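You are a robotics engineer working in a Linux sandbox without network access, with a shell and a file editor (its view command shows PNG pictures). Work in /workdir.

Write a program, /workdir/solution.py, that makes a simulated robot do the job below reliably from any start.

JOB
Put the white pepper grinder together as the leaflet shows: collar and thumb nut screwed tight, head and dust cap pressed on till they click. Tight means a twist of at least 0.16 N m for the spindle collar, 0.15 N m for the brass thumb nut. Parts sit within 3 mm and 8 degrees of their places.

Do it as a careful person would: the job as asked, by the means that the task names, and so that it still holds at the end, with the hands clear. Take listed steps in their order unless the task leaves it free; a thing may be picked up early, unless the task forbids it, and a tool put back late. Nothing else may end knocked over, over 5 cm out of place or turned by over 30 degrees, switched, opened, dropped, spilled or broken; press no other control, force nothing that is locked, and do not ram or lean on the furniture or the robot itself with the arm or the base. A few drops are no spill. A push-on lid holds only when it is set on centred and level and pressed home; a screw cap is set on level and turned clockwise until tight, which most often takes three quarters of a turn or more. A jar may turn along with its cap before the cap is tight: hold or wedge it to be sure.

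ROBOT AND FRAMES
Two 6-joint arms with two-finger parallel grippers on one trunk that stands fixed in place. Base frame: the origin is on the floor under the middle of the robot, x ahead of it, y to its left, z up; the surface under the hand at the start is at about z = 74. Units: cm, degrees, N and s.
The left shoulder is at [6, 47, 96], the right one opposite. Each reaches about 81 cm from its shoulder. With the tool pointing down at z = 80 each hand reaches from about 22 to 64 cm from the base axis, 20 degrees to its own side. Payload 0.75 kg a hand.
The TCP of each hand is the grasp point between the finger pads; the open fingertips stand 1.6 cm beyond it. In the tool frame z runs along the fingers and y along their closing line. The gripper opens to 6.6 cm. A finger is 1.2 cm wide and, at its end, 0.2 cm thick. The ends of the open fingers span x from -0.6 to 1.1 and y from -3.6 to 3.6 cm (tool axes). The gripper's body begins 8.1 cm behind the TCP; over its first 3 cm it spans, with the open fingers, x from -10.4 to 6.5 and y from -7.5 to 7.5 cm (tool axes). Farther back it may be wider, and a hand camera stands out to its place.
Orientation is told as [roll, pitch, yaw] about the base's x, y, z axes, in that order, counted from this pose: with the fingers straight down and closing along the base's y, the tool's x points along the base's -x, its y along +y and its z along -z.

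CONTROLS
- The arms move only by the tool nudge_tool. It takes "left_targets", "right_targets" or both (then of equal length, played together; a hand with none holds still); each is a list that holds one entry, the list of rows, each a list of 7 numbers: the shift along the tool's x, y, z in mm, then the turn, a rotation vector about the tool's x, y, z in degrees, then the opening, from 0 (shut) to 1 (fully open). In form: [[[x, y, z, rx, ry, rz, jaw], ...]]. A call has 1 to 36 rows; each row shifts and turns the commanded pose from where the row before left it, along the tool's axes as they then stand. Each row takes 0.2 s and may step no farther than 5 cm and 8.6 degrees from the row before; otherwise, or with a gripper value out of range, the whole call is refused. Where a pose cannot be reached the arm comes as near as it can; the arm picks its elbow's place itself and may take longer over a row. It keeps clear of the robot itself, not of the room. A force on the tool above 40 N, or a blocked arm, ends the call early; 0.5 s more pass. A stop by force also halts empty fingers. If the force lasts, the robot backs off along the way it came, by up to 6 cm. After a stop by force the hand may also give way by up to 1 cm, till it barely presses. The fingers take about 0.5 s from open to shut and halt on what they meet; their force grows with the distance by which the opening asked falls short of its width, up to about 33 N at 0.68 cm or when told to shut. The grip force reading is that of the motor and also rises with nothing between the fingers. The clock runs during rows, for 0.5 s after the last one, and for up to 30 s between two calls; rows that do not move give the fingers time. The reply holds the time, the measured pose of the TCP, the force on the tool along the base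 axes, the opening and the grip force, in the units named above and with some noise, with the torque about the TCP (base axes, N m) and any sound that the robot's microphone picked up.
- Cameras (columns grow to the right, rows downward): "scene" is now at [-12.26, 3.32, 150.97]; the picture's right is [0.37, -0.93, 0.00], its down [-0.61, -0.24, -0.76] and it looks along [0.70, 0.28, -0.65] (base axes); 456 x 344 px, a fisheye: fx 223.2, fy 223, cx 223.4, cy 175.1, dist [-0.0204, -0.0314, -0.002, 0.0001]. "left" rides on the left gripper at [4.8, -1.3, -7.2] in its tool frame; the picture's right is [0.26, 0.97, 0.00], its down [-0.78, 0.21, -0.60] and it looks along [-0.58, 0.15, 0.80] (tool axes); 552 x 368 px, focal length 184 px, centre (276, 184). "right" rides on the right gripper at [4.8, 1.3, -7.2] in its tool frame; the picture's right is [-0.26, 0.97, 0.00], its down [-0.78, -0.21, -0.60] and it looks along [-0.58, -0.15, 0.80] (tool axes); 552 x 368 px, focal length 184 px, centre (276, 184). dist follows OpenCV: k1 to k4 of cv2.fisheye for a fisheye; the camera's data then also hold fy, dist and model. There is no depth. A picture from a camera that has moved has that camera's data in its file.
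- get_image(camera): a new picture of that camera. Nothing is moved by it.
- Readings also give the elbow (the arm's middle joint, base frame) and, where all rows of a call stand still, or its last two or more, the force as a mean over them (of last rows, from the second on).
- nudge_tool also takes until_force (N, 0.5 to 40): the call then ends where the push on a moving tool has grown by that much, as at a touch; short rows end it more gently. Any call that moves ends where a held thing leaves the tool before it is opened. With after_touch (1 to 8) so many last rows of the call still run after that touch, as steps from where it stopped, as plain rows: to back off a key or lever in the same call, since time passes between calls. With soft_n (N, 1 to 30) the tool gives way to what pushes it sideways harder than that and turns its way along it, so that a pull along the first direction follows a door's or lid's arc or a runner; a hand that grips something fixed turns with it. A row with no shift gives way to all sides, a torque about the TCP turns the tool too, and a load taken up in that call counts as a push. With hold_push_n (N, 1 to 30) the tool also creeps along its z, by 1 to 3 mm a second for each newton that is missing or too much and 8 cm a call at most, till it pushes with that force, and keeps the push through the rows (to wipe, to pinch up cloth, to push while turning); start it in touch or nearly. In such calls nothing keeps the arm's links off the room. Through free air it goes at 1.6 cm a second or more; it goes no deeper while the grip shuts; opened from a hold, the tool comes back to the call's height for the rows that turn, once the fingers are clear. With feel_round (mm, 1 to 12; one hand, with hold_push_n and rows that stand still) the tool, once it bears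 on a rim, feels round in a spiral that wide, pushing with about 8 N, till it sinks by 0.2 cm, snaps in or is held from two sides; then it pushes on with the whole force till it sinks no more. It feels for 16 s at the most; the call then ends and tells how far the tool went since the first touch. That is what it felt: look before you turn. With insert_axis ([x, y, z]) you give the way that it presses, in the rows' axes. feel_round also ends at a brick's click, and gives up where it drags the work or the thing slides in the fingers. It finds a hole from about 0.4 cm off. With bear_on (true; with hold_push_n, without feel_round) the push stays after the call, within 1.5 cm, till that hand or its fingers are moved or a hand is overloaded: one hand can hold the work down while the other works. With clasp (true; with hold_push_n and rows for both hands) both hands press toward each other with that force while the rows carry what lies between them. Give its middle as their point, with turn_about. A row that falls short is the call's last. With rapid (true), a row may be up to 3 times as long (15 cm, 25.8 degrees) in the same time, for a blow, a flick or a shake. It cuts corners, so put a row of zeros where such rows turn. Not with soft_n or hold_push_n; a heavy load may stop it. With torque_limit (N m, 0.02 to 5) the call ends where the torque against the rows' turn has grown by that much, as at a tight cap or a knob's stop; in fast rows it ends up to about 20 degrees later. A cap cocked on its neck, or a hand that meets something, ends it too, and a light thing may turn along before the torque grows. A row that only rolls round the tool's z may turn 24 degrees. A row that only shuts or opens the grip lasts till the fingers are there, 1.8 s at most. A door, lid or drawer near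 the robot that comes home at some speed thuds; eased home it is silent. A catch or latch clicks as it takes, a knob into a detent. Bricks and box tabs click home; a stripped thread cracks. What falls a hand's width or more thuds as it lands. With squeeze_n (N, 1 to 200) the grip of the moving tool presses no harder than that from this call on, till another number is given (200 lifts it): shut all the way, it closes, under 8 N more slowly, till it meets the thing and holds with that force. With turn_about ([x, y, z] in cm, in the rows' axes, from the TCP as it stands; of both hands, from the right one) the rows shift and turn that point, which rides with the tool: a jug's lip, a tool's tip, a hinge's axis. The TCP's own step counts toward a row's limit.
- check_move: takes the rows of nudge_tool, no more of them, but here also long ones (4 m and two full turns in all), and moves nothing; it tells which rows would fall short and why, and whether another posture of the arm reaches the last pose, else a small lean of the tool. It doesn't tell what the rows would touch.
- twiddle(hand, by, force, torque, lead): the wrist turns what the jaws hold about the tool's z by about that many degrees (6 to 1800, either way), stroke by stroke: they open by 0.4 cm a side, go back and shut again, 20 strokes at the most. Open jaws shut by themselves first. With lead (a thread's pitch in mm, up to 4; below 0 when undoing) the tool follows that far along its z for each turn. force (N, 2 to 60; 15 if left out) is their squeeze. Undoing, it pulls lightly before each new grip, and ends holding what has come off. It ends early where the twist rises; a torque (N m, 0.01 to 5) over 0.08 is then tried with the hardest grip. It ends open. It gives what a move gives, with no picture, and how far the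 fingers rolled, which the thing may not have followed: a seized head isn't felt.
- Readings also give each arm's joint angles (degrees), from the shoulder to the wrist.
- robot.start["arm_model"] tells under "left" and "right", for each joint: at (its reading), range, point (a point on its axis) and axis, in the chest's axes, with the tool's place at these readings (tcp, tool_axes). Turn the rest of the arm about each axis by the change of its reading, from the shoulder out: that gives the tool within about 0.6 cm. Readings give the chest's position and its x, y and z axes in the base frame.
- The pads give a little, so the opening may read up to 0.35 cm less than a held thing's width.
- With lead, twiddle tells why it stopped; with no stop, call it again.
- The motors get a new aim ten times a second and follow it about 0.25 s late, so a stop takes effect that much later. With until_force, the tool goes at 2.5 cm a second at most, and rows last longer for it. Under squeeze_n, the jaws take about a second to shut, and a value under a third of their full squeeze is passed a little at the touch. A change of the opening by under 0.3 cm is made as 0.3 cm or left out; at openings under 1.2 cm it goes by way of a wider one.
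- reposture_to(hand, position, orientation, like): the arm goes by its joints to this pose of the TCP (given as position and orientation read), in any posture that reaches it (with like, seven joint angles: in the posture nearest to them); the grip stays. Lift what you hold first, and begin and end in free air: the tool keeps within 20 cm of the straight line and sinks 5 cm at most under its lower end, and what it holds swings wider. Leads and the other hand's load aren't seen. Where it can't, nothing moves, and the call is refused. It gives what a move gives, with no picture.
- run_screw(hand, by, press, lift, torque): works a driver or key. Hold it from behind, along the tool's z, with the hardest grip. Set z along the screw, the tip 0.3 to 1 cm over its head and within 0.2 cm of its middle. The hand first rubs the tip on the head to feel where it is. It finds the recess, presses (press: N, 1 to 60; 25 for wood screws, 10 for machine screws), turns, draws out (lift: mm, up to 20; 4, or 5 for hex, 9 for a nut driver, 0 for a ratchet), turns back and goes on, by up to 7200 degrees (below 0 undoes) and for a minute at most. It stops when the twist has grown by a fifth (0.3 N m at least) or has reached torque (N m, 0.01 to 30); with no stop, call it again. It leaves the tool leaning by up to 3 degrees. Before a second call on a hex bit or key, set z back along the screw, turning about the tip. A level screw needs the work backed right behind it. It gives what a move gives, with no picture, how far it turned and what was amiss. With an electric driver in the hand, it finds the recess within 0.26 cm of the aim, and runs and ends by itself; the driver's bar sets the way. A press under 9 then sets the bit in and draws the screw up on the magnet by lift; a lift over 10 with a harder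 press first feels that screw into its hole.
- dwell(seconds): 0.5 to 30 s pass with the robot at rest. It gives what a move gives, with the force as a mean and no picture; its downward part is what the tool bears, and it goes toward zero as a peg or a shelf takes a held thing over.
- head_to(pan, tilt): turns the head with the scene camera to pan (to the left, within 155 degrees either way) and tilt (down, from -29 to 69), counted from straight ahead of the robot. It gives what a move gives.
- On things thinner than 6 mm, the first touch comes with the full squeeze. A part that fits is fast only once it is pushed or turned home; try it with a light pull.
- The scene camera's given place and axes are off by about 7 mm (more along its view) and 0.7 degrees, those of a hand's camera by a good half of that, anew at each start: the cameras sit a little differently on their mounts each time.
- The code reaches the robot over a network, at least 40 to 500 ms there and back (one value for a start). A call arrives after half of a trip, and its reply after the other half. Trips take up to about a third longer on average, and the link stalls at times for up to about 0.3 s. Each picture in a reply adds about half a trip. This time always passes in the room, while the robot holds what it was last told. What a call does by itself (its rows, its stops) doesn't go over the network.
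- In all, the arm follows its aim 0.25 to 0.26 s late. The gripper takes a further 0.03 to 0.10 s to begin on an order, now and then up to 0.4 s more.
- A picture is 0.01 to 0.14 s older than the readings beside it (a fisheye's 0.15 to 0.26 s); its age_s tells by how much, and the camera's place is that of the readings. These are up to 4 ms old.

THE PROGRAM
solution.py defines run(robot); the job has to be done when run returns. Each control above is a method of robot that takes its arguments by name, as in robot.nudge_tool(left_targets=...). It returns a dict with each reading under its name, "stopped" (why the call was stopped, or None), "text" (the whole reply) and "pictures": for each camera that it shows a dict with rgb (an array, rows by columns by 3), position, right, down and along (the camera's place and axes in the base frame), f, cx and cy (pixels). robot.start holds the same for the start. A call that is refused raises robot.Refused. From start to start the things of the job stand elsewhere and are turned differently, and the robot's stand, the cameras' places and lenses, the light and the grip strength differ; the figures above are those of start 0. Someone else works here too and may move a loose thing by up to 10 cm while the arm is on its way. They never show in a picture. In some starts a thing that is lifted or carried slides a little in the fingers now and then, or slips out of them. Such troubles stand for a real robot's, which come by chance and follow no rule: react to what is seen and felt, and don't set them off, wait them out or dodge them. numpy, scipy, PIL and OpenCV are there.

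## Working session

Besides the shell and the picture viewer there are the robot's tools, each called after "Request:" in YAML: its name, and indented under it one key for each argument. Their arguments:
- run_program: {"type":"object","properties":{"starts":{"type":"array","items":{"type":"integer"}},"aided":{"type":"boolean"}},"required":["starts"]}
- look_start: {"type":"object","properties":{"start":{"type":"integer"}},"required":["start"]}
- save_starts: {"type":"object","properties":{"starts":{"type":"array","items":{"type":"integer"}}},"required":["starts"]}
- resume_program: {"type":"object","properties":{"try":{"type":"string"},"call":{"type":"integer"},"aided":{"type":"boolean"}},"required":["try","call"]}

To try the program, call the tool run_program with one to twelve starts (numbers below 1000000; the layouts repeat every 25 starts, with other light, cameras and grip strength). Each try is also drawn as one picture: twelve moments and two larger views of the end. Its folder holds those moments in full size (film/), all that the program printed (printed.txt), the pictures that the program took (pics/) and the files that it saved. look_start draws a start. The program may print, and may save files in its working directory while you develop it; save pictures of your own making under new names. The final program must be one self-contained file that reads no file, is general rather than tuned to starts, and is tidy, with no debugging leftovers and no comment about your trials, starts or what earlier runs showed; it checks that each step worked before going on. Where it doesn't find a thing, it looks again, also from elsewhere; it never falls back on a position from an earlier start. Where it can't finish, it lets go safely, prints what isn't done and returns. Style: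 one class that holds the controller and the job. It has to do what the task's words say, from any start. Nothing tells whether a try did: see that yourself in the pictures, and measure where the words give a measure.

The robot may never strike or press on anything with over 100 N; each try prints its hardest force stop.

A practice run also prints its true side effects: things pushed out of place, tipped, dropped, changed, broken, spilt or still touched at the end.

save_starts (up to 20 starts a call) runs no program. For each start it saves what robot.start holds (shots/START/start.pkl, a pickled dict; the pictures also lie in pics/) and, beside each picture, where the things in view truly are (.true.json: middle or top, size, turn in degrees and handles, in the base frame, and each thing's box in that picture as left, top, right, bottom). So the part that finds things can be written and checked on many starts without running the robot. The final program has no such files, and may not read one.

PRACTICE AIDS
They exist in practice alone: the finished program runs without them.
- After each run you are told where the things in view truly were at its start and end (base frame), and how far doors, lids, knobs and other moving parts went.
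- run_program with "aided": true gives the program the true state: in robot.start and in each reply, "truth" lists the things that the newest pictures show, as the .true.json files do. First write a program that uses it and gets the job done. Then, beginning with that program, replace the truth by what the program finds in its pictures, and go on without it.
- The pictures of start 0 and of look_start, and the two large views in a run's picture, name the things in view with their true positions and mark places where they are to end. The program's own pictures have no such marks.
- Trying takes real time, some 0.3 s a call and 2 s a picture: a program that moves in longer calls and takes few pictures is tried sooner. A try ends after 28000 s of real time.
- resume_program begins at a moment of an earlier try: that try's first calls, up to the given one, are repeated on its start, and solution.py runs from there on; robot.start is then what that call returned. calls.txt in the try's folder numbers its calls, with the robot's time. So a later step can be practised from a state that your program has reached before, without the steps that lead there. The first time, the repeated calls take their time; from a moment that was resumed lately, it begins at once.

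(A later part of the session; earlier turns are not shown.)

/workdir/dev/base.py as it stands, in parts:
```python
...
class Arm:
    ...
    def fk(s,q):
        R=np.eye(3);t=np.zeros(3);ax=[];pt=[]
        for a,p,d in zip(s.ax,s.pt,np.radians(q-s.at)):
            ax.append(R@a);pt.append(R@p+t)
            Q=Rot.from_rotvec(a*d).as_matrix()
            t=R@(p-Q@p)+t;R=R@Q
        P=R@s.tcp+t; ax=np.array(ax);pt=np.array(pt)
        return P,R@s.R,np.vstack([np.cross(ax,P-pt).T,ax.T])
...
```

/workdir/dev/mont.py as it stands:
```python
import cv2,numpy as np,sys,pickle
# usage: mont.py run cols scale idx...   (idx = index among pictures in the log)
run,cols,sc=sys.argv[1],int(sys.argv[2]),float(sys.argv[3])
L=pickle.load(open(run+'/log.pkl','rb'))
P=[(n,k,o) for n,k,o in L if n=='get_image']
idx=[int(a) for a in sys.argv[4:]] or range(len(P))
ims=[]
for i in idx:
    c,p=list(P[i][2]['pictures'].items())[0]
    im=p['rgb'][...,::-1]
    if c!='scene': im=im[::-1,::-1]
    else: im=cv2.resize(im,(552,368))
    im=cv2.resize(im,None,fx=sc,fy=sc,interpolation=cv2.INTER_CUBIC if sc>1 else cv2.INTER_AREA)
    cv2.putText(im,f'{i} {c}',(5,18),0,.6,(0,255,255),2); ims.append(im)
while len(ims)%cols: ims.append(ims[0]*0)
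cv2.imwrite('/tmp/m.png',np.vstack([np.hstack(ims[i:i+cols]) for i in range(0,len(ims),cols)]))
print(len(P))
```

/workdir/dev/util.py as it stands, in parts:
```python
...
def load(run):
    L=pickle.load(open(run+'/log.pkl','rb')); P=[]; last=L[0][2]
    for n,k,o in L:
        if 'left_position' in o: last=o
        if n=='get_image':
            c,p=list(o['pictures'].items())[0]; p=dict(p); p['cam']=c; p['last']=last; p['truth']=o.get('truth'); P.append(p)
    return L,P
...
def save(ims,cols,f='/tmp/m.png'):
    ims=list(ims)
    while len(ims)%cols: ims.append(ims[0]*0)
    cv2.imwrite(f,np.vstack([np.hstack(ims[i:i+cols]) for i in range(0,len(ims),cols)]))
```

```bash
cd /workdir && cat dev/ba.py && cat dev/fing2.py && cat dev/t3.py && cat dev/e5.py
```

```text
exec(open('/workdir/dev/util.py').read())
import json,sys
# vertices (r,z); rings = indexes, walls = pairs
M={
'collar':dict(v=[(2.45,0),(2.45,2.0),(2.0,2.0),(2.0,2.7),(1.1,2.75),(1.1,3.0),(.28,3.0),(.28,6.7)],rings=[0,1,3,5],walls=[(0,1),(2,3),(6,7)],poly=[0,1,2,3,4,5,6,7]),
'ring':dict(v=[(1.75,0),(1.75,2.2),(1.3,2.2),(1.2,0)],rings=[0,1,2,3],walls=[(0,1)],poly=[0,1,2,3],hollow=True),
'cone':dict(v=[(.8,0),(1.1,1.6),(.33,1.6)],rings=[0,1,2],walls=[(0,1)],poly=[0,1,2]),
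'spring':dict(v=[(.63,0.03),(.63,.97)],rings=[0,1],walls=[(0,1)],poly=[0,1]),
'head':dict(v=[(2.45,0),(2.45,2.55),(2.27,2.6),(2.27,3.5),(1.3,3.6)],rings=[0,1,3,4],walls=[(0,1),(2,3)],poly=[0,1,2,3,4]),
'nut':dict(v=[(1.18,0),(1.18,1.05),(.8,1.5)],rings=[0,1,2],walls=[(0,1)],poly=[0,1,2]),
'cap':dict(v=[(2.6,0),(2.55,3.0)],rings=[0,1],walls=[(0,1)],poly=[0,1]),
'jar':dict(v=[(2.5,1.4),(2.5,1.9),(2.5,5.1),(2.5,5.6)],rings=[0,1,2,3],walls=[(0,3)],poly=[0,1,2,3]),
'tray':dict(v=[(1.5,1.35),(1.2,0.1)],rings=[0,1],walls=[],poly=[]),
}
NAMES={'spindle collar':'collar','ring burr':'ring','cone burr':'cone','coil spring':'spring','grinder head':'head','brass thumb nut':'nut','dust cap':'cap','white pepper jar':'jar','teal tray':'tray','purple tray':'tray'}
def occ(m):
    im=np.zeros((600,200),'u1')
    if not m['poly']: return im
    P=[m['v'][i] for i in m['poly']]
    if not m.get('hollow'): P=[(-1,P[0][1])]+P+[(-1,P[-1][1])]
    cv2.fillPoly(im,[np.round((np.array(P)+[0,.5])*50).astype('i4')],1)
    return cv2.erode(im,np.ones((3,3),'u1'))
def hidden(X,C,things,O):
    d=C-X; d/=np.linalg.norm(d,axis=1)[:,None]
    hid=np.zeros(len(X),bool)
    s=np.r_[np.arange(.05,3,.05),np.arange(3,16,.15)]
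    Y=X[:,None]+d[:,None]*s[None,:,None]
    for t in things:
        if t['k']=='tray': continue
        Z=Y-t['p']; r=np.clip(np.hypot(Z[...,0],Z[...,1])*50+.5,0,199).astype(int); z=np.clip((Z[...,2]+.5)*50+.5,0,599).astype(int)
        hid|=O[t['k']][z,r].any(1)
    return hid
def samples(t,C,f):
    m=M[t['k']]; v=np.array(m['v'],float); out=[]  # X,T,radial,i0,i1,w
    c=C-t['p']; D=np.linalg.norm(c)
    if t['k']=='tray':
        for side in range(4):
            a=np.radians(t['yaw']+90*side); e=np.array([np.cos(a),np.sin(a),0]); g=np.array([-e[1],e[0],0])
            near=(c@e>10)
            i=1 if (near and (c@e-10)>0.4*c[2]) else 0
            if near and i==0: continue
            for s in np.arange(-7.5,7.6,.5): out.append((t['p']+e*(8.5+v[i,0])+g*s+[0,0,v[i,1]],g,e,i,i,0))
    else:
        for i in m['rings']:
            n=int(np.clip(2*np.pi*v[i,0]*f/D/3,10,70))
            for a in np.arange(n)*2*np.pi/n:
                e=np.array([np.cos(a),np.sin(a),0]); out.append((t['p']+e*v[i,0]+[0,0,v[i,1]],np.array([-e[1],e[0],0]),e,i,i,0))
        rho=np.hypot(c[0],c[1]); ph=np.arctan2(c[1],c[0])
        for i,j in m['walls']:
            dr,dz=v[j]-v[i]; k=(v[i,0]+dr/dz*(c[2]-v[i,1]))/rho
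            if abs(k)>.95: continue
            n=max(1,int(dz*rho/D*f/D/3))
            for sg in(-1,1):
                a=ph+sg*np.arccos(k); e=np.array([np.cos(a),np.sin(a),0])
                for w in (np.arange(n)+.5)/n:
                    out.append((t['p']+e*(v[i,0]+w*dr)+[0,0,v[i,1]+w*dz],e*dr+[0,0,dz],e,i,j,w))
    return [np.array(a) for a in zip(*out)] if out else None
def proj(X,p):
    c=(X-p['C'])@p['R']; return c[:,:2]/c[:,2:]*p['f']+[p['cx']-.5,p['cy']-.5],c
def prep(p):
    p['C']=p['position'].copy(); p['R']=camR(p); im=p['rgb'].astype('f4'); p['im']=cv2.GaussianBlur(im,(0,0),.7)
    b=cv2.GaussianBlur(im,(0,0),1.5)
    gx=cv2.Sobel(b,-1,1,0)/8; gy=cv2.Sobel(b,-1,0,1)/8
    p['J']=np.dstack([(gx*gx).sum(2),(gx*gy).sum(2),(gy*gy).sum(2)])
def fmask(P,h):
    S=np.array([p['rgb'].max(2) for p in P if p['cam']==h]); m=(np.percentile(S,70,axis=0)<75).astype('u1')
    return cv2.dilate(cv2.morphologyEx(m,cv2.MORPH_OPEN,np.ones((3,3))),np.ones((9,9)))
def contour(p,things,O):
    A=[]
    for ti,t in enumerate(things):
        if np.linalg.norm(t['p']-p['C'])>(45 if t['k']=='tray' else 38): continue
        s=samples(t,p['C'],p['f'])
        if s is not None: A.append(s+[np.full(len(s[0]),ti)])
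    X,T,E,I,Jx,W,TI=[np.concatenate(a) for a in zip(*A)]
    uv,c=proj(X,p); uv2,_=proj(X+T*.01,p); t=uv2-uv; t/=np.linalg.norm(t,axis=1)[:,None]+1e-9; n=np.c_[-t[:,1],t[:,0]]
    ok=(c[:,2]>1)&(uv[:,0]>4)&(uv[:,0]<547)&(uv[:,1]>4)&(uv[:,1]<363)
    ok[ok]&=p['mask'][uv[ok,1].astype(int),uv[ok,0].astype(int)]==0
    ok[ok]&=~hidden(X[ok],p['C'],things,O)
    return [a[ok] for a in (X,uv,c,t,n,E,I,Jx,W,TI)]
def search(im,uv,t,n,w):
    s=np.arange(-w-1,w+1.01,.5)
    pr=0
    for k in(-1.5,0,1.5):
        G=(uv+k*t)[:,None]+n[:,None]*s[None,:,None]
        pr=pr+cv2.remap(im,G[...,0].astype('f4'),G[...,1].astype('f4'),cv2.INTER_LINEAR,borderMode=cv2.BORDER_REPLICATE)/3
    g=np.linalg.norm(pr[:,2:]-pr[:,:-2],axis=2); s=s[1:-1]
    pk=(g[:,1:-1]>=g[:,2:])&(g[:,1:-1]>g[:,:-2])
    sc=np.where(pk,np.minimum(g[:,1:-1],25)*np.exp(-.5*(s[1:-1]/(.7*w))**2),0); i=sc.argmax(1)+1; r=np.arange(len(i))
    a,b,c=g[r,i-1],g[r,i],g[r,i+1]
    return s[i]+.5*np.clip(.5*(a-c)/(a-2*b+c-1e-9),-.5,.5),np.where(sc.max(1)>0,b,0)
def coarse(p,things,O):
    X,uv,c,t,n,*_=contour(p,things,O); tcp=np.array(p['last'][p['cam']+'_position']); C0,R0_=p['C'].copy(),p['R'].copy()
    rng=np.random.default_rng(0); mu=np.zeros(6); sd=np.r_[[.5]*3,[2.5]*3]
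    for it in range(14):
        cand=mu+sd*rng.standard_normal((700,6)); Q=Rot.from_rotvec(cand[:,3:],degrees=True).as_matrix()
        Cs=tcp+Q@(C0-tcp)+cand[:,:3]; cc=np.einsum('knj,kji->kni',X[None]-Cs[:,None],Q@R0_)
        u=cc[...,:2]/cc[...,2:]*p['f']+[p['cx']-.5,p['cy']-.5]
        Jv=cv2.remap(p['J'],u[...,0].astype('f4'),u[...,1].astype('f4'),cv2.INTER_LINEAR)
        g=np.sqrt(np.maximum(0,Jv[...,0]*n[:,0]**2+2*Jv[...,1]*n[:,0]*n[:,1]+Jv[...,2]*n[:,1]**2))
        sc=(g/(g+6)).mean(1); e=cand[np.argsort(-sc)[:25]]; best=cand[sc.argmax()]
        mu=e.mean(0); sd=.5*sd+.5*e.std(0)
    Q=Rot.from_rotvec(best[3:],degrees=True).as_matrix(); p['C']=tcp+Q@(C0-tcp)+best[:3]; p['R']=Q@R0_
    return sc.max()
def lin(p,things,O,w):
    X,uv,c,t,n,E,I,Jx,W,TI=contour(p,things,O)
    d,g=search(p['im'],uv,t,n,w)
    gc=p['f']/c[:,2:]*np.c_[n,-(n*c[:,:2]).sum(1)/c[:,2]]; G=gc@p['R'].T
    wt=(g>2)*np.minimum(g/12,1)/(1+(d/(.25*w))**2)
    Jc=np.c_[-G,-np.cross(X-p['C'],G)]
    return d,wt,Jc,G,E,I,Jx,W,TI,uv,n,(n*c[:,:2]).sum(1)/c[:,2]
def upd(p,x): p['C']=p['C']+x[:3]; p['R']=Rot.from_rotvec(x[3:]).as_matrix()@p['R']
def fitcam(p,things,O,ws=(6,5,4,3,3,2,2)):
    for w in ws:
        d,wt,Jc,*_=lin(p,things,O,w); upd(p,np.linalg.solve(Jc.T@(Jc*wt[:,None])+np.diag([1,1,1,300,300,300]),Jc.T@(d*wt)))
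    return np.sum(wt)/len(wt)
def draw(p,things,O,sc=2):
    X,uv,*_=contour(p,things,O); im=cv2.resize(p['rgb'][...,::-1],None,fx=sc,fy=sc,interpolation=cv2.INTER_CUBIC)
    for u in (uv+.5)*sc-.5: im[int(u[1]+.5),int(u[0]+.5)]=(0,255,255)
    return im[::-1,::-1]
def getthings(L):
    T={}
    for n,k,o in L:
        for th in o.get('truth') or []: T[th['name']]=th
    return [dict(k=NAMES[n],name=n,p=np.r_[t['centre'][:2],t['foot_top_z'][0]],yaw=t['yaw']) for n,t in T.items() if n in NAMES]
def bundle(P,things,its=8,fitf=True):
    for it in range(its):
        O={k:occ(m) for k,m in M.items()}
        off={};n=0
        for k,m in M.items(): off[k]=n; n+=2*len(m['v'])
        nv=n; n+=3*len(things); nf=n; n+=2
        H=np.zeros((n,n)); b=np.zeros(n); keep=[]; rs=[]
        if it==0: x0=np.zeros(n); 
        for p in P:
            d,wt,Jc,G,E,I,Jx,W,TI,uv,nn,jf=lin(p,things,O,2.5 if it<3 else 2)
            A=np.zeros((len(d),n)); r=np.arange(len(d)); o=np.array([off[things[i]['k']] for i in TI]); gr=(G*E).sum(1)
            for idx,ww in((I,1-W),(Jx,W)): A[r,o+2*idx]+=gr*ww; A[r,o+2*idx+1]+=G[:,2]*ww
            A[r,nv+3*TI]=G[:,0]; A[r,nv+3*TI+1]=G[:,1]
            for ti,t in enumerate(things):
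                if t['k']=='tray':
                    m=TI==ti
                    if m.any():
                        X=contour(p,things,O)[0][m]-t['p']; A[m,nv+3*ti+2]=(G[m,1]*X[:,0]-G[m,0]*X[:,1])*np.pi/180
            A[:,nf+(p['cam']=='right')]=jf
            Hc=np.linalg.inv(Jc.T@(Jc*wt[:,None])+np.diag([1,1,1,300,300,300])); B_=Jc.T@(A*wt[:,None]); bc=Jc.T@(d*wt)
            H+=A.T@(A*wt[:,None])-B_.T@Hc@B_; b+=A.T@(d*wt)-B_.T@Hc@bc; keep.append((Hc,B_,bc)); rs.append(np.sqrt((d*d*wt).sum()/wt.sum()))
        pw=np.r_[np.full(nv,1/.15**2),np.tile([1/.02**2,1/.02**2,1/.3**2],len(things)),[1/3**2 if fitf else 1e6]*2]
        for k,m in M.items():
            for i in m.get('fix',[]): pw[off[k]+i]=1e6
        x=np.linalg.solve(H+np.diag(pw),b-pw*x0); x0+=x
        for k,m in M.items(): m['v']=np.array(m['v'])+x[off[k]:off[k]+2*len(m['v'])].reshape(-1,2)
        for ti,t in enumerate(things): t['p'][:2]+=x[nv+3*ti:nv+3*ti+2]; t['yaw']+=x[nv+3*ti+2]
        for p,(Hc,B_,bc) in zip(P,keep): upd(p,Hc@(bc-B_@x)); p['f']+=x[nf+(p['cam']=='right')]
        print(it,np.mean(rs),x0[nf:])
    for k,m in M.items(): print(k,np.round(m['v'],2).tolist())
def err(p):
    h=p['cam']; tcp=np.array(p['last'][h+'_position']); Q=p['R']@camR(p).T
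    return p['C']+Q@(tcp-p['position'])-tcp,Rot.from_matrix(Q).as_rotvec(degrees=True)
def solve_run(run,**k):
    L,P=load(run); P=[p for p in P if p['cam']!='scene']; things=getthings(L); O={k:occ(m) for k,m in M.items()}
    mk={h:fmask(P,h) for h in('left','right')}
    for i,p in enumerate(P):
        prep(p); p['mask']=mk[p['cam']]; p['i']=i
        s=coarse(p,things,O); p['q']=fitcam(p,things,O)
    return L,P,things
if __name__=='__main__':
    M['collar']['fix']=[1];M['ring']['fix']=[1,3];M['cone']['fix']=[3];M['cap']['fix']=[1];M['head']['fix']=[1]
    L,P,things=solve_run(sys.argv[1])
    print([round(p['q'],2) for p in P])
    good=[p for p in P if p['q']>.4]
    bundle(good,things)
    O={k:occ(m) for k,m in M.items()}
    for p in P:
        p['q']=fitcam(p,things,O,(3,2,2)); h=p['cam']
        print(p['i'],h[0],round(p['q'],2),np.array(p['last'][h+'_joint angles'])[Arm.J],*err(p))
    pickle.dump((P,things,M),open('/tmp/ba.pkl','wb'))
    save([draw(P[i],things,O)[250:,150:1050] for i in (3,18,23,43)],2)
exec(open('/workdir/dev/fing.py').read().split("L,P=load")[0])
cams=[]
for s in range(4):
    L,P=load(f'runs/007_start{s}')
    for h in('left','right'):
        ps=[p for p in P[:10] if p['cam']==h][:4]
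        cams.append(dict(h=h,s=s,ps=[(cv2.GaussianBlur(p['rgb'].astype('f4'),(0,0),.7),p['last'][h+'_grip_width']) for p in ps],m=mount(ps[0],ps[0]['last']),x=np.zeros(6)))
for s in range(4,12):
    d=pickle.load(open(f'shots/{s}/start.pkl','rb'))
    for h in('left','right'):
        p=dict(d['pictures'][h],cam=h); cams.append(dict(h=h,s=s,ps=[(cv2.GaussianBlur(p['rgb'].astype('f4'),(0,0),.7),6.6)],m=mount(p,d),x=np.zeros(6)))
# A, B, B2(z fixed), A', A2(z fixed)
V=np.array([[.55,0,1.6],[-.5,0,1.6],[-2.6,0,-4.],[.55,.1,1.6],[1.2,1.3,-2.]])
def pts(V,w):
    X=[];T=[]
    for s in(-1,1):
        W=(V+[0,w/2,0])*[1,s,1]
        for i,j,n in((0,1,5),(1,2,20),(3,4,14)):
            if i==0 and w<4: continue
            f=(np.arange(n)+.7)/(n+.4); X.append(W[i]+f[:,None]*(W[j]-W[i])); T.append(np.tile(W[j]-W[i],(n,1)))
    return np.vstack(X),np.vstack(T)
def cam(c,x):
    Q=Rot.from_rotvec(x[3:],degrees=True).as_matrix(); return Q@(c['m'][0]+x[:3]),Q@c['m'][1]
for c in cams:
    im,w=c['ps'][0]; X,T=pts(V,w); t,R=c['m']
    uv=pj(X,t,R); tt=pj(X+T*.01,t,R)-uv; tt/=np.linalg.norm(tt,axis=1)[:,None]; n=np.c_[-tt[:,1],tt[:,0]]
    cen=np.vstack([np.tile(pj(np.array([0,s*3.6,0.]),t,R),(len(X)//2,1)) for s in(-1,1)]); n*=np.sign(((uv-cen)*n).sum(1))[:,None]
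    g=np.log(im.mean(2)+10); best=None; mu=np.zeros(3)
    for st,rg in((.12,12),(.04,4)):
        G=mu+np.stack(np.meshgrid(*[np.arange(-rg,rg+1)*st]*3),-1).reshape(-1,3)
        U=pj(X[None]-G[:,None],t,R); S=lambda U:cv2.remap(g,U[...,0].astype('f4'),U[...,1].astype('f4'),1,borderMode=1)
        k=2.5 if st>.1 else 1.5
        sc=np.clip(S(U+k*n)-S(U-k*n),-.2,.5).mean(1); mu=G[sc.argmax()]
    c['x'][:3]=mu; c['sc']=sc.max()
free=[0,1,3,4,6,7,9,10,12,13,5]
for it,w in enumerate((6,5,4,3,2,2)):
    O=[]
    for c in cams:
        for im,wd in c['ps']:
            X,T=pts(V,wd); t,R=cam(c,c['x']); uv=pj(X,t,R); tt=pj(X+T*.01,t,R)-uv; tt/=np.linalg.norm(tt,axis=1)[:,None]; n=np.c_[-tt[:,1],tt[:,0]]
            d,g=search(im,uv,tt,n,w); O.append((uv+n*d[:,None],n,np.sqrt((g>8)/(1+(d/(.25*w))**2))))
    def res(x):
        W=V.copy(); W.flat[free]=x[:len(free)]; r=[]; k=0
        for i,c in enumerate(cams):
            xc=x[len(free)+6*i:][:6]; t,R=cam(c,xc)
            for im,wd in c['ps']:
                u,n,wt=O[k]; k+=1; r.append(((pj(pts(W,wd)[0],t,R)-u)*n).sum(1)*wt)
            r.append(xc/np.array([.5]*3+[.5]*3)*.5)
        r.append((W-V).ravel()*.3)
        return np.concatenate(r)
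    r=least_squares(res,np.r_[V.flat[free],np.concatenate([c['x'] for c in cams])],max_nfev=4)
    V.flat[free]=r.x[:len(free)]
    for i,c in enumerate(cams): c['x']=r.x[len(free)+6*i:][:6]
    print(np.std(r.fun))
print(np.round(V,3).tolist())
for c in cams: print(c['s'],c['h'],c['x'],round(c['sc'],2),c['m'][0])
print(np.mean([c['x'] for c in cams],0),np.std([c['x'] for c in cams],0))
ims=[]
for c in cams[1:8:2]:
  for im,wd in c['ps'][::3]:
    t,R=cam(c,c['x']); im=cv2.resize(im.astype('u1')[...,::-1],None,fx=2,fy=2)
    for u in (pj(pts(V,wd)[0],t,R)+.5)*2-.5: cv2.circle(im,(int(u[0]+.5),int(u[1]+.5)),1,(0,255,255),-1)
    ims.append(im[170:620,150:1050])
save(ims[:6],2); pickle.dump((V,[(c['s'],c['h'],cam(c,c['x'])) for c in cams]),open('dev/fing.pkl','wb'))
exec(open('/workdir/dev/util.py').read())
import sys
P,things,M=pickle.load(open('/tmp/ba.pkl','rb'))
st=pickle.load(open(sys.argv[1]+'/log.pkl','rb'))[0][2]
def skew(v): return np.array([[0,-v[2],v[1]],[v[2],0,-v[0]],[-v[1],v[0],0]])
for h in('left','right'):
    A=Arm(st,h); blocks={}; y=[]
    for p in P:
        if p['cam']!=h: continue
        q=np.array(p['last'][h+'_joint angles'])[Arm.J]; T,R,J=A.fk(q)
        Q=p['R']@camR(p).T; tcp=np.array(p['last'][h+'_position'])
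        y.append(np.r_[p['C']+Q@(tcp-p['position'])-tcp,Rot.from_matrix(Q).as_rotvec(degrees=True)])
        k=np.pi/180; Jd=J.copy(); Jd[:3]*=k
        I=np.eye(3);Z=0*I
        add=lambda n,m: blocks.setdefault(n,[]).append(m)
        add('baseT',np.vstack([I,Z])); add('baseR',np.vstack([-skew(T-A.pt[1])*k,I]))
        add('tcpR',np.vstack([Z,I]))
        add('joint',Jd); add('gain',Jd*(q-A.at)/50)
        add('mountT',np.vstack([R,Z])); add('mountR',np.vstack([-skew(T-p['position'])@R*k,R]))
        add('sag',Jd[:,[1,2,4]]*J[2,[1,2,4]]/40)
    y=np.concatenate(y); w=np.tile([1/.05]*3+[1/.15]*3,len(y)//6)
    for names in (['baseT','tcpR'],['baseT','tcpR','mountT','mountR'],['joint','mountT','mountR'],['joint','mountT','mountR','sag'],['baseT','baseR','joint','mountT','mountR'],['baseT','baseR','joint','mountT','mountR','sag'],['baseT','tcpR','joint','mountT','mountR','sag'],['joint','mountT','mountR','sag','gain'],['baseT','baseR','joint','mountT','mountR','sag','gain']):
        X=np.hstack([np.vstack(blocks[n]) for n in names]); x=np.linalg.solve((X*w[:,None]).T@(X*w[:,None])+np.eye(X.shape[1])*.5,(X*w[:,None]).T@(y*w))
        r=(y-X@x).reshape(-1,6); print(h,names,r.std(0)); print('     ',x)
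def run(robot):
    b=B(robot); out=[]
    A={h:Arm(robot.start,h) for h in ('left','right')}
    b.go('right',[35,-30,100],rpy(0,0,0))
    h='left'
    for p,t in (([38,12,90],0),([58,22,88],25)):
        R=aim(h,p,t); b.go(h,p,R,hold=2)
        q0,e=A[h].ik(*b.cmd[h],np.array(b.last[h+'_joint angles'])[Arm.J]); rec=[]
        for d in np.r_[np.arange(0,3,.3),np.arange(3,-3,-.3),np.arange(-3,3.1,.3)]:
            qc=q0+d*np.array([1,1,-1,1,1,1]); P,Q,J=A[h].fk(qc); b.go(h,P,Q,hold=1)
            q,e=A[h].ik(*b.pose(h),qc); rec.append((qc,q,b.last[h+'_force'],b.last[h+'_torque']))
        out.append(rec)
    pickle.dump(out,open('tri.pkl','wb'))
```

View /workdir/start0/pics/000_scene.png

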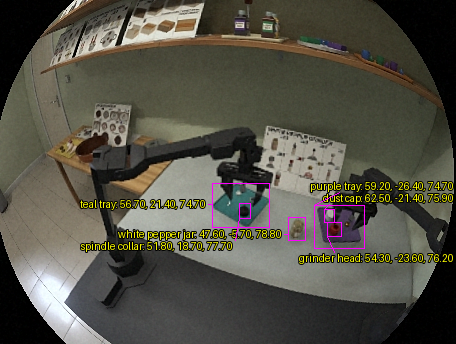

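```bash
cd /workdir && python dev/mont.py runs/006_start1 3 1 3 10 18 23 30 43 && cp /tmp/m.png /tmp/m1.png && python dev/mont.py runs/004_start0 3 1 && ls runs runs/004_start0 && cat shots/1/pics/*scene*.true.json | head -80
```

```text
47
11
runs:
002_start1
003_start0
004_start0
005_start1
006_start1
007_start0
007_start1
007_start2
007_start3
008_start0
008_start2

runs/004_start0:
calls.txt
film
film.png
log.pkl
pics
printed.txt
solution.py
{"time_s": 0.0, "things": [{"name": "white pepper jar", "centre": [52.8, 5.3, 78.8], "size": [5.0, 5.0, 9.7], "yaw": -92.0, "tilt": 0, "foot_top_z": [74.0, 83.7], "box": [171, 143, 185, 163]}, {"name": "coil spring", "centre": [52.2, 25.5, 74.9], "size": [1.3, 1.3, 1.0], "yaw": 89.0, "tilt": 0, "foot_top_z": [74.4, 75.4]}, {"name": "cone burr", "centre": [60.2, 25.3, 75.2], "size": [2.2, 2.2, 1.6], "yaw": 89.0, "tilt": 0, "foot_top_z": [74.4, 76.0]}, {"name": "ring burr", "centre": [60.0, 16.8, 75.5], "size": [3.5, 3.5, 2.2], "yaw": 89.0, "tilt": 0, "foot_top_z": [74.4, 76.6]}, {"name": "spindle collar", "centre": [52.0, 17.0, 77.7], "size": [5.0, 5.0, 6.7], "yaw": 89.0, "tilt": 0, "foot_top_z": [74.4, 81.1], "box": [148, 153, 159, 168]}, {"name": "grinder head", "centre": [51.5, -21.2, 76.2], "size": [5.0, 5.0, 3.6], "yaw": 89.0, "tilt": 0, "foot_top_z": [74.4, 78.0], "box": [233, 146, 244, 158]}, {"name": "brass thumb nut", "centre": [55.4, -29.8, 75.1], "size": [2.4, 2.4, 1.5], "yaw": 89.0, "tilt": 0, "foot_top_z": [74.4, 75.9]}, {"name": "dust cap", "centre": [60.0, -21.4, 75.9], "size": [5.2, 5.2, 3.1], "yaw": 89.0, "tilt": 0, "foot_top_z": [74.4, 77.5], "box": [229, 132, 240, 144]}, {"name": "purple tray", "centre": [55.5, -25.3, 74.7], "size": [20.0, 20.0, 1.4], "yaw": -91.0, "tilt": 0, "foot_top_z": [74.0, 75.4], "box":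 [222, 129, 270, 165]}]}
```

View /tmp/m1.png

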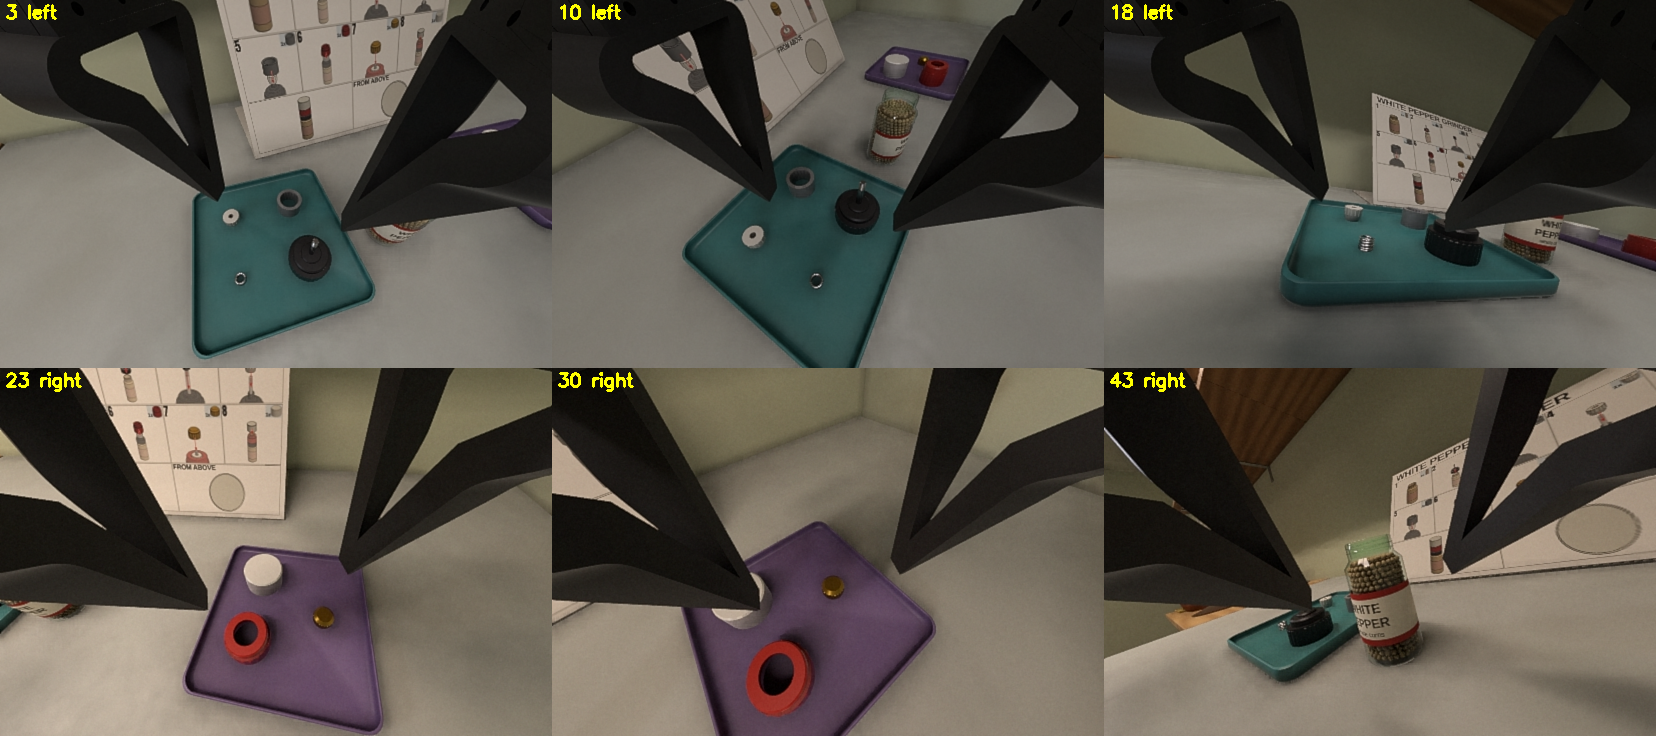

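View /tmp/m.png

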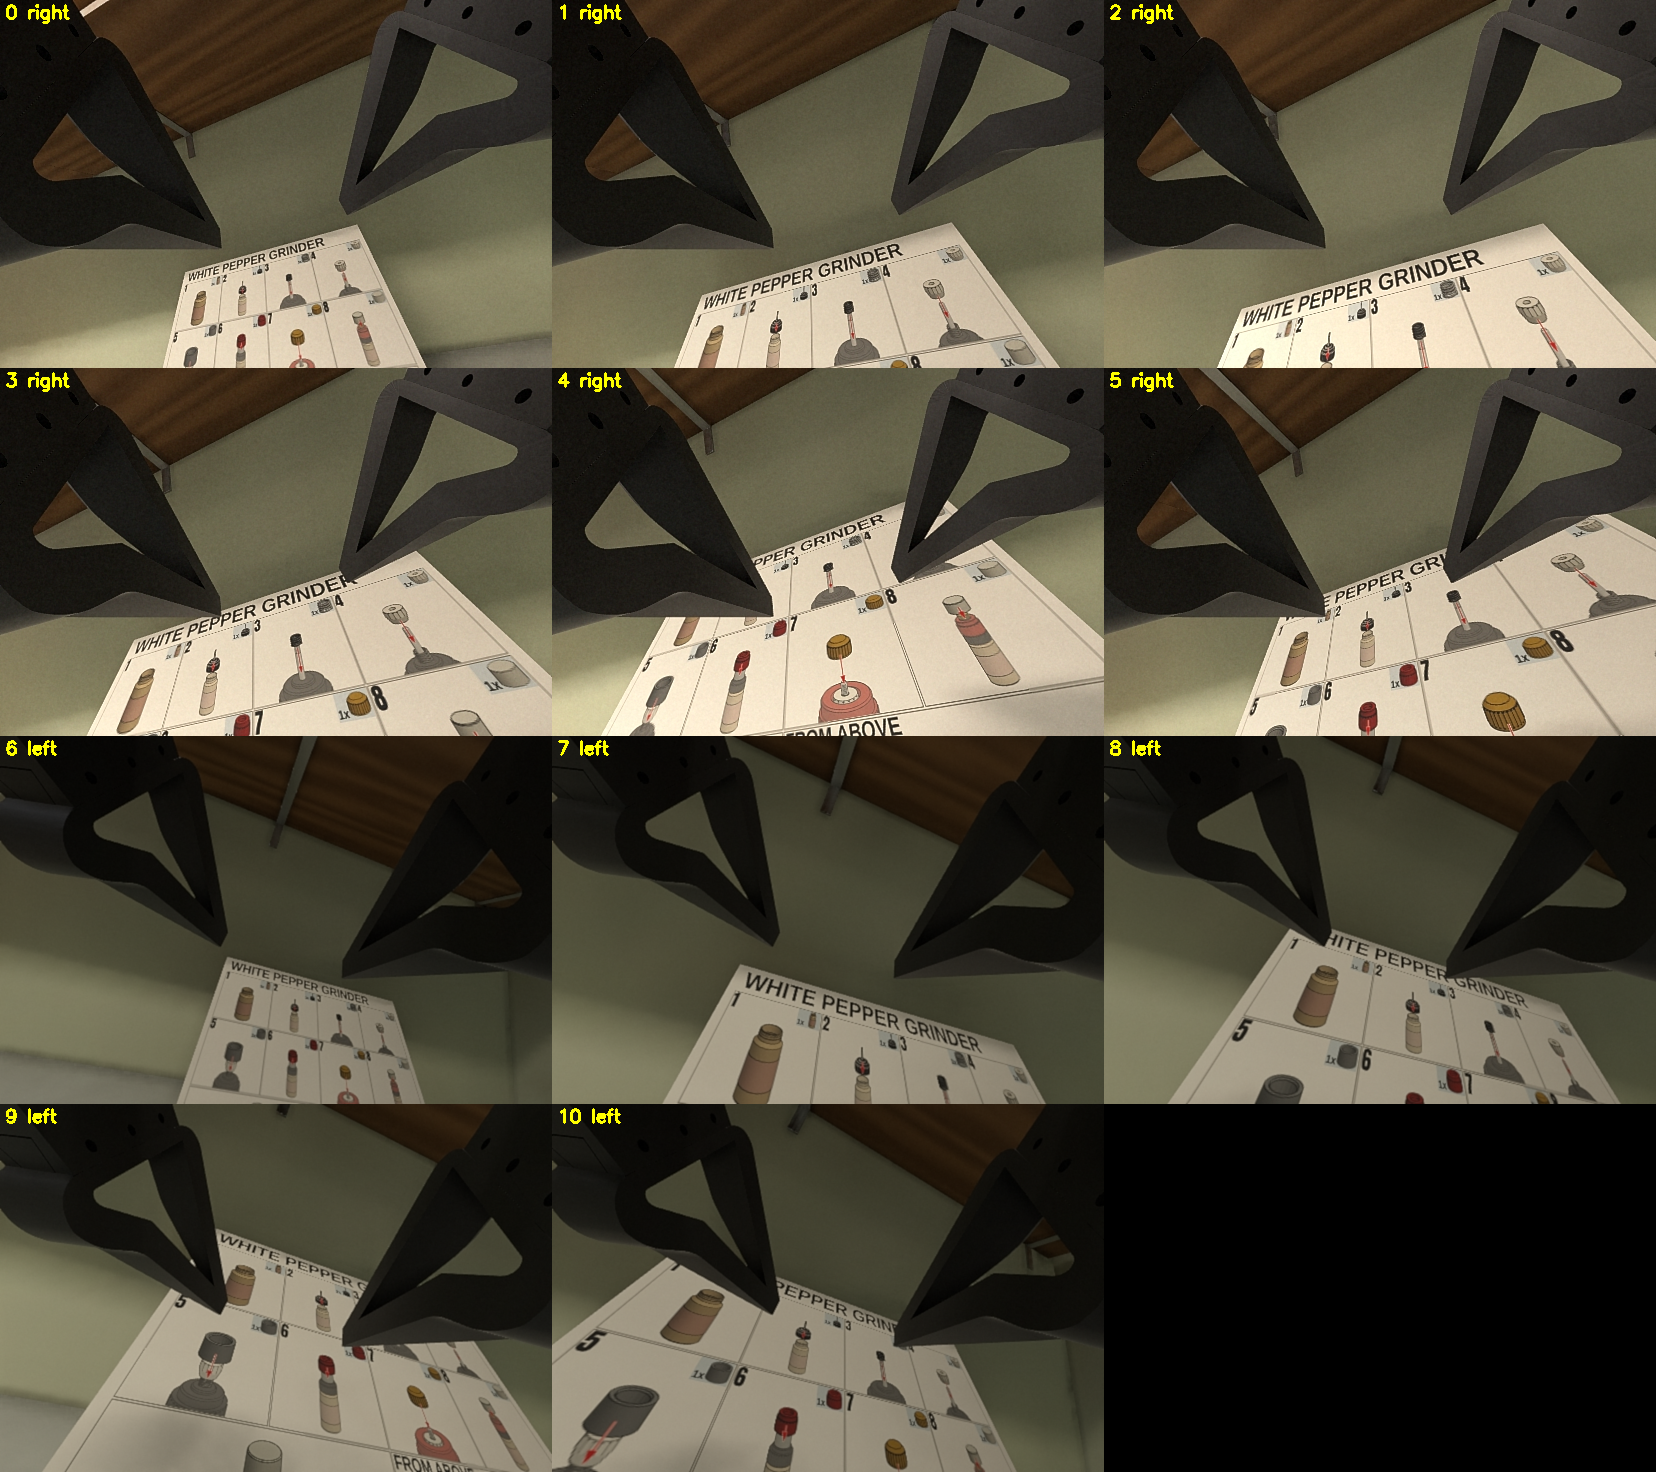

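```bash
cd /workdir && cat > /tmp/k.py <<'E'
exec(open('/workdir/dev/util.py').read())
import json,glob
for run,s in (('runs/008_start0',0),('runs/008_start2',2)):
    st=pickle.load(open(f'shots/{s}/start.pkl','rb')); A=Arm(st,'left')
    for rec in pickle.load(open(run+'/tri.pkl','rb')):
        dq=np.array([r[1]-r[0] for r in rec]); tau=[]
        for qc,q,F,T in rec:
            P,R,J=A.fk(q); tau.append(J[:3].T@np.array(F)/100+J[3:].T@np.array(T))
        tau=np.array(tau)
        print('q',rec[0][0]); print(' dq+',dq[3:10].mean(0),dq[42:].mean(0),'dq-',dq[22:30].mean(0))
        print(' tau+',tau[3:10].mean(0),tau[42:].mean(0),'tau-',tau[22:30].mean(0))
        print(' K',[np.round(np.polyfit(dq[:,j],tau[:,j],1),2) for j in range(6)])
for s in range(12):
    st=pickle.load(open(f'shots/{s}/start.pkl','rb'))
    T={}
    for f in glob.glob(f'shots/{s}/pics/*.true.json'):
        for t in json.load(open(f))['things']: T[t['name']]=t
    print(s,st['left_position'],st['left_orientation'],st['right_position'],st['right_orientation'],T['white pepper jar']['centre'],T['white pepper jar']['foot_top_z'],st['chest position'])
print(st['arm_model']['left'])
ims=[cv2.imread(glob.glob(f'shots/{s}/pics/*scene.png')[0]) for s in range(12)]
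save(ims,4)
E
python /tmp/k.py
```

```text
q [47.58 27.45 81.84 -0.   70.76 -0.03]
 dq+ [-0.06 -0.61  0.34 -0.17 -0.02 -0.02] [-0.09 -0.53  0.3  -0.14 -0.02 -0.08] dq- [ 0.1   1.78 -0.53  0.27  0.42  0.13]
 tau+ [-0.01  1.32  4.79 -0.15  2.91 -0.03] [-0.07  1.47  5.07 -0.19  3.02 -0.04] tau- [ 0.34 -0.3  -4.6   0.18 -3.12  0.06]
 K [array([0.66, 0.01]), array([-0.74,  0.9 ]), array([9.21, 1.36]), array([ 0.56, -0.05]), array([-7.64,  1.68]), array([ 0.17, -0.01])]
q [25.69 33.64 79.06 -0.01 42.35 -0.02]
 dq+ [-0.15 -0.61  0.59  0.52 -0.09 -0.37] [-0.2  -0.55  0.51  0.54 -0.08 -0.41] dq- [ 0.17  2.03 -0.5   0.68  0.61  0.05]
 tau+ [-0.    1.06  4.53 -0.13  2.72 -0.06] [-0.12  1.19  4.65 -0.17  2.77 -0.06] tau- [ 0.4   0.03 -4.67  0.16 -2.99  0.07]
 K [array([1.41, 0.11]), array([-0.39,  0.79]), array([7.82, 0.06]), array([ 0.36, -0.26]), array([-4.96,  1.49]), array([0.11, 0.02])]
q [47.57 27.43 81.81  0.01 70.81 -0.06]
 dq+ [ 0.08 -0.33  0.62 -1.03 -0.33  0.18] [-0.07 -0.18  0.24 -0.98 -0.07  0.1 ] dq- [ 0.16  1.98 -0.34 -0.6   0.21  0.36]
 tau+ [-0.08  1.36  4.75 -0.18  2.84 -0.05] [-0.17  1.05  4.03 -0.21  2.49 -0.05] tau- [ 0.07 -0.09 -4.18  0.07 -2.93  0.07]
 K [array([ 1.26, -0.13]), array([-0.47,  1.04]), array([6.99, 0.32]), array([0.68, 0.5 ]), array([-5.52,  0.31]), array([ 0.15, -0.05])]
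q [25.69 33.63 79.01  0.02 42.4  -0.07]
 dq+ [-0.11 -0.44  0.44 -0.55 -0.23  0.1 ] [-0.09 -0.4   0.4  -0.62 -0.19  0.15] dq- [ 0.28  2.14 -0.58 -0.35  0.24  0.47]
 tau+ [-0.17  0.69  3.77 -0.09  2.33 -0.03] [-0.18  0.95  4.21 -0.11  2.54 -0.03] tau- [ 0.19  0.46 -4.04  0.06 -2.7   0.04]
 K [array([ 0.51, -0.02]), array([-0.08,  0.76]), array([6.88, 1.24]), array([0.19, 0.08]), array([-4.6 ,  0.67]), array([ 0.07, -0.02])]
0 [32.29, 14.6, 104.33] [0.5, 0.3, -0.1] [37.15, -19.22, 99.36] [-0.4, 0.4, 0.1] [47.6, -5.7, 78.8] [74.0, 83.7] [0.01, 0.01, 96.01]
1 [26.6, 11.65, 108.96] [0.6, 0.3, 0.0] [32.93, -13.08, 104.86] [-0.5, 0.3, 0.0] [52.8, 5.3, 78.8] [74.0, 83.7] [-0.02, -0.02, 96.0]
2 [42.53, 41.75, 104.24] [0.0, 0.7, 0.0] [35.28, -2.92, 99.13] [-0.6, 0.4, 0.1] [53.7, 13.4, 78.8] [74.0, 83.7] [0.01, -0.01, 95.98]
3 [41.08, 28.24, 102.58] [0.4, 0.6, 0.1] [28.36, -6.02, 105.4] [-0.7, 0.2, 0.0] [50.1, 9.2, 78.8] [74.0, 83.7] [0.01, -0.0, 96.01]
4 [36.87, 19.75, 102.0] [0.5, 0.6, 0.0] [33.3, -11.92, 104.52] [-0.5, 0.3, 0.1] [54.6, -4.7, 78.8] [74.0, 83.7] [0.0, 0.0, 96.0]
5 [32.43, 14.26, 104.76] [0.6, 0.5, 0.0] [33.72, -10.79, 104.54] [-0.7, 0.4, -0.1] [48.8, 2.8, 78.8] [74.0, 83.7] [-0.03, -0.0, 95.98]
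6 [36.08, 21.22, 103.88] [0.5, 0.4, -0.1] [34.38, -8.37, 99.16] [-0.6, 0.5, 0.1] [49.6, 8.9, 78.8] [74.0, 83.7] [-0.0, -0.01, 96.0]
7 [26.77, 11.17, 108.42] [0.7, 0.4, -0.1] [32.92, -12.93, 102.06] [-0.6, 0.4, 0.0] [55.7, 3.5, 78.8] [74.0, 83.7] [-0.01, -0.0, 96.01]
8 [38.14, 17.07, 99.25] [0.4, 0.5, 0.0] [28.2, -6.58, 104.82] [-0.6, 0.2, 0.0] [57.3, -2.9, 78.8] [74.0, 83.7] [0.01, 0.02, 96.0]
9 [30.66, 17.77, 108.38] [0.6, 0.5, 0.0] [33.58, -11.39, 104.05] [-0.5, 0.4, 0.1] [57.1, -0.7, 78.8] [74.0, 83.7] [0.0, -0.02, 95.99]
10 [34.82, 28.59, 111.1] [0.3, 0.4, 0.0] [28.87, -2.83, 104.61] [-0.7, 0.3, 0.1] [61.0, 8.2, 78.8] [74.0, 83.7] [0.01, 0.01, 96.01]
11 [32.76, 26.1, 109.2] [0.5, 0.4, -0.1] [28.25, -6.56, 106.66] [-0.7, 0.3, 0.1] [58.5, 12.7, 78.8] [74.0, 83.7] [-0.02, -0.02, 96.02]
{'at': [38.1, -3.1, 0.0, 87.53, -0.18, 96.23, 37.96], 'range': [[-175.0, 175.0], [-104.0, 70.0], [0.0, 0.0], [2.0, 178.0], [-175.0, 175.0], [-105.0, 126.0], [-175.0, 175.0]], 'point': [[6.0, 47.0, -4.8], [6.0, 47.0, 0.0], [6.0, 47.0, 0.0], [9.4, 44.33, 30.28], [25.07, 32.05, 32.22], [32.9, 25.91, 33.19], [32.82, 26.01, 22.71]], 'axis': [[0.0, 0.0, -1.0], [0.6171, 0.7869, 0.0], [0.0, 0.0, 0.0], [0.6171, 0.7869, 0.0], [-0.7832, 0.6142, -0.0969], [0.6169, 0.7871, 0.0031], [0.0072, -0.0096, 0.9999]], 'slides': [False, False, False, False, False, False, False], 'tcp': [32.76, 26.1, 13.21], 'tool_axes': [[-1.0, 0.0013, 0.0064], [0.0014, 1.0, 0.0096], [-0.0064, 0.0096, -0.9999]]}
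```

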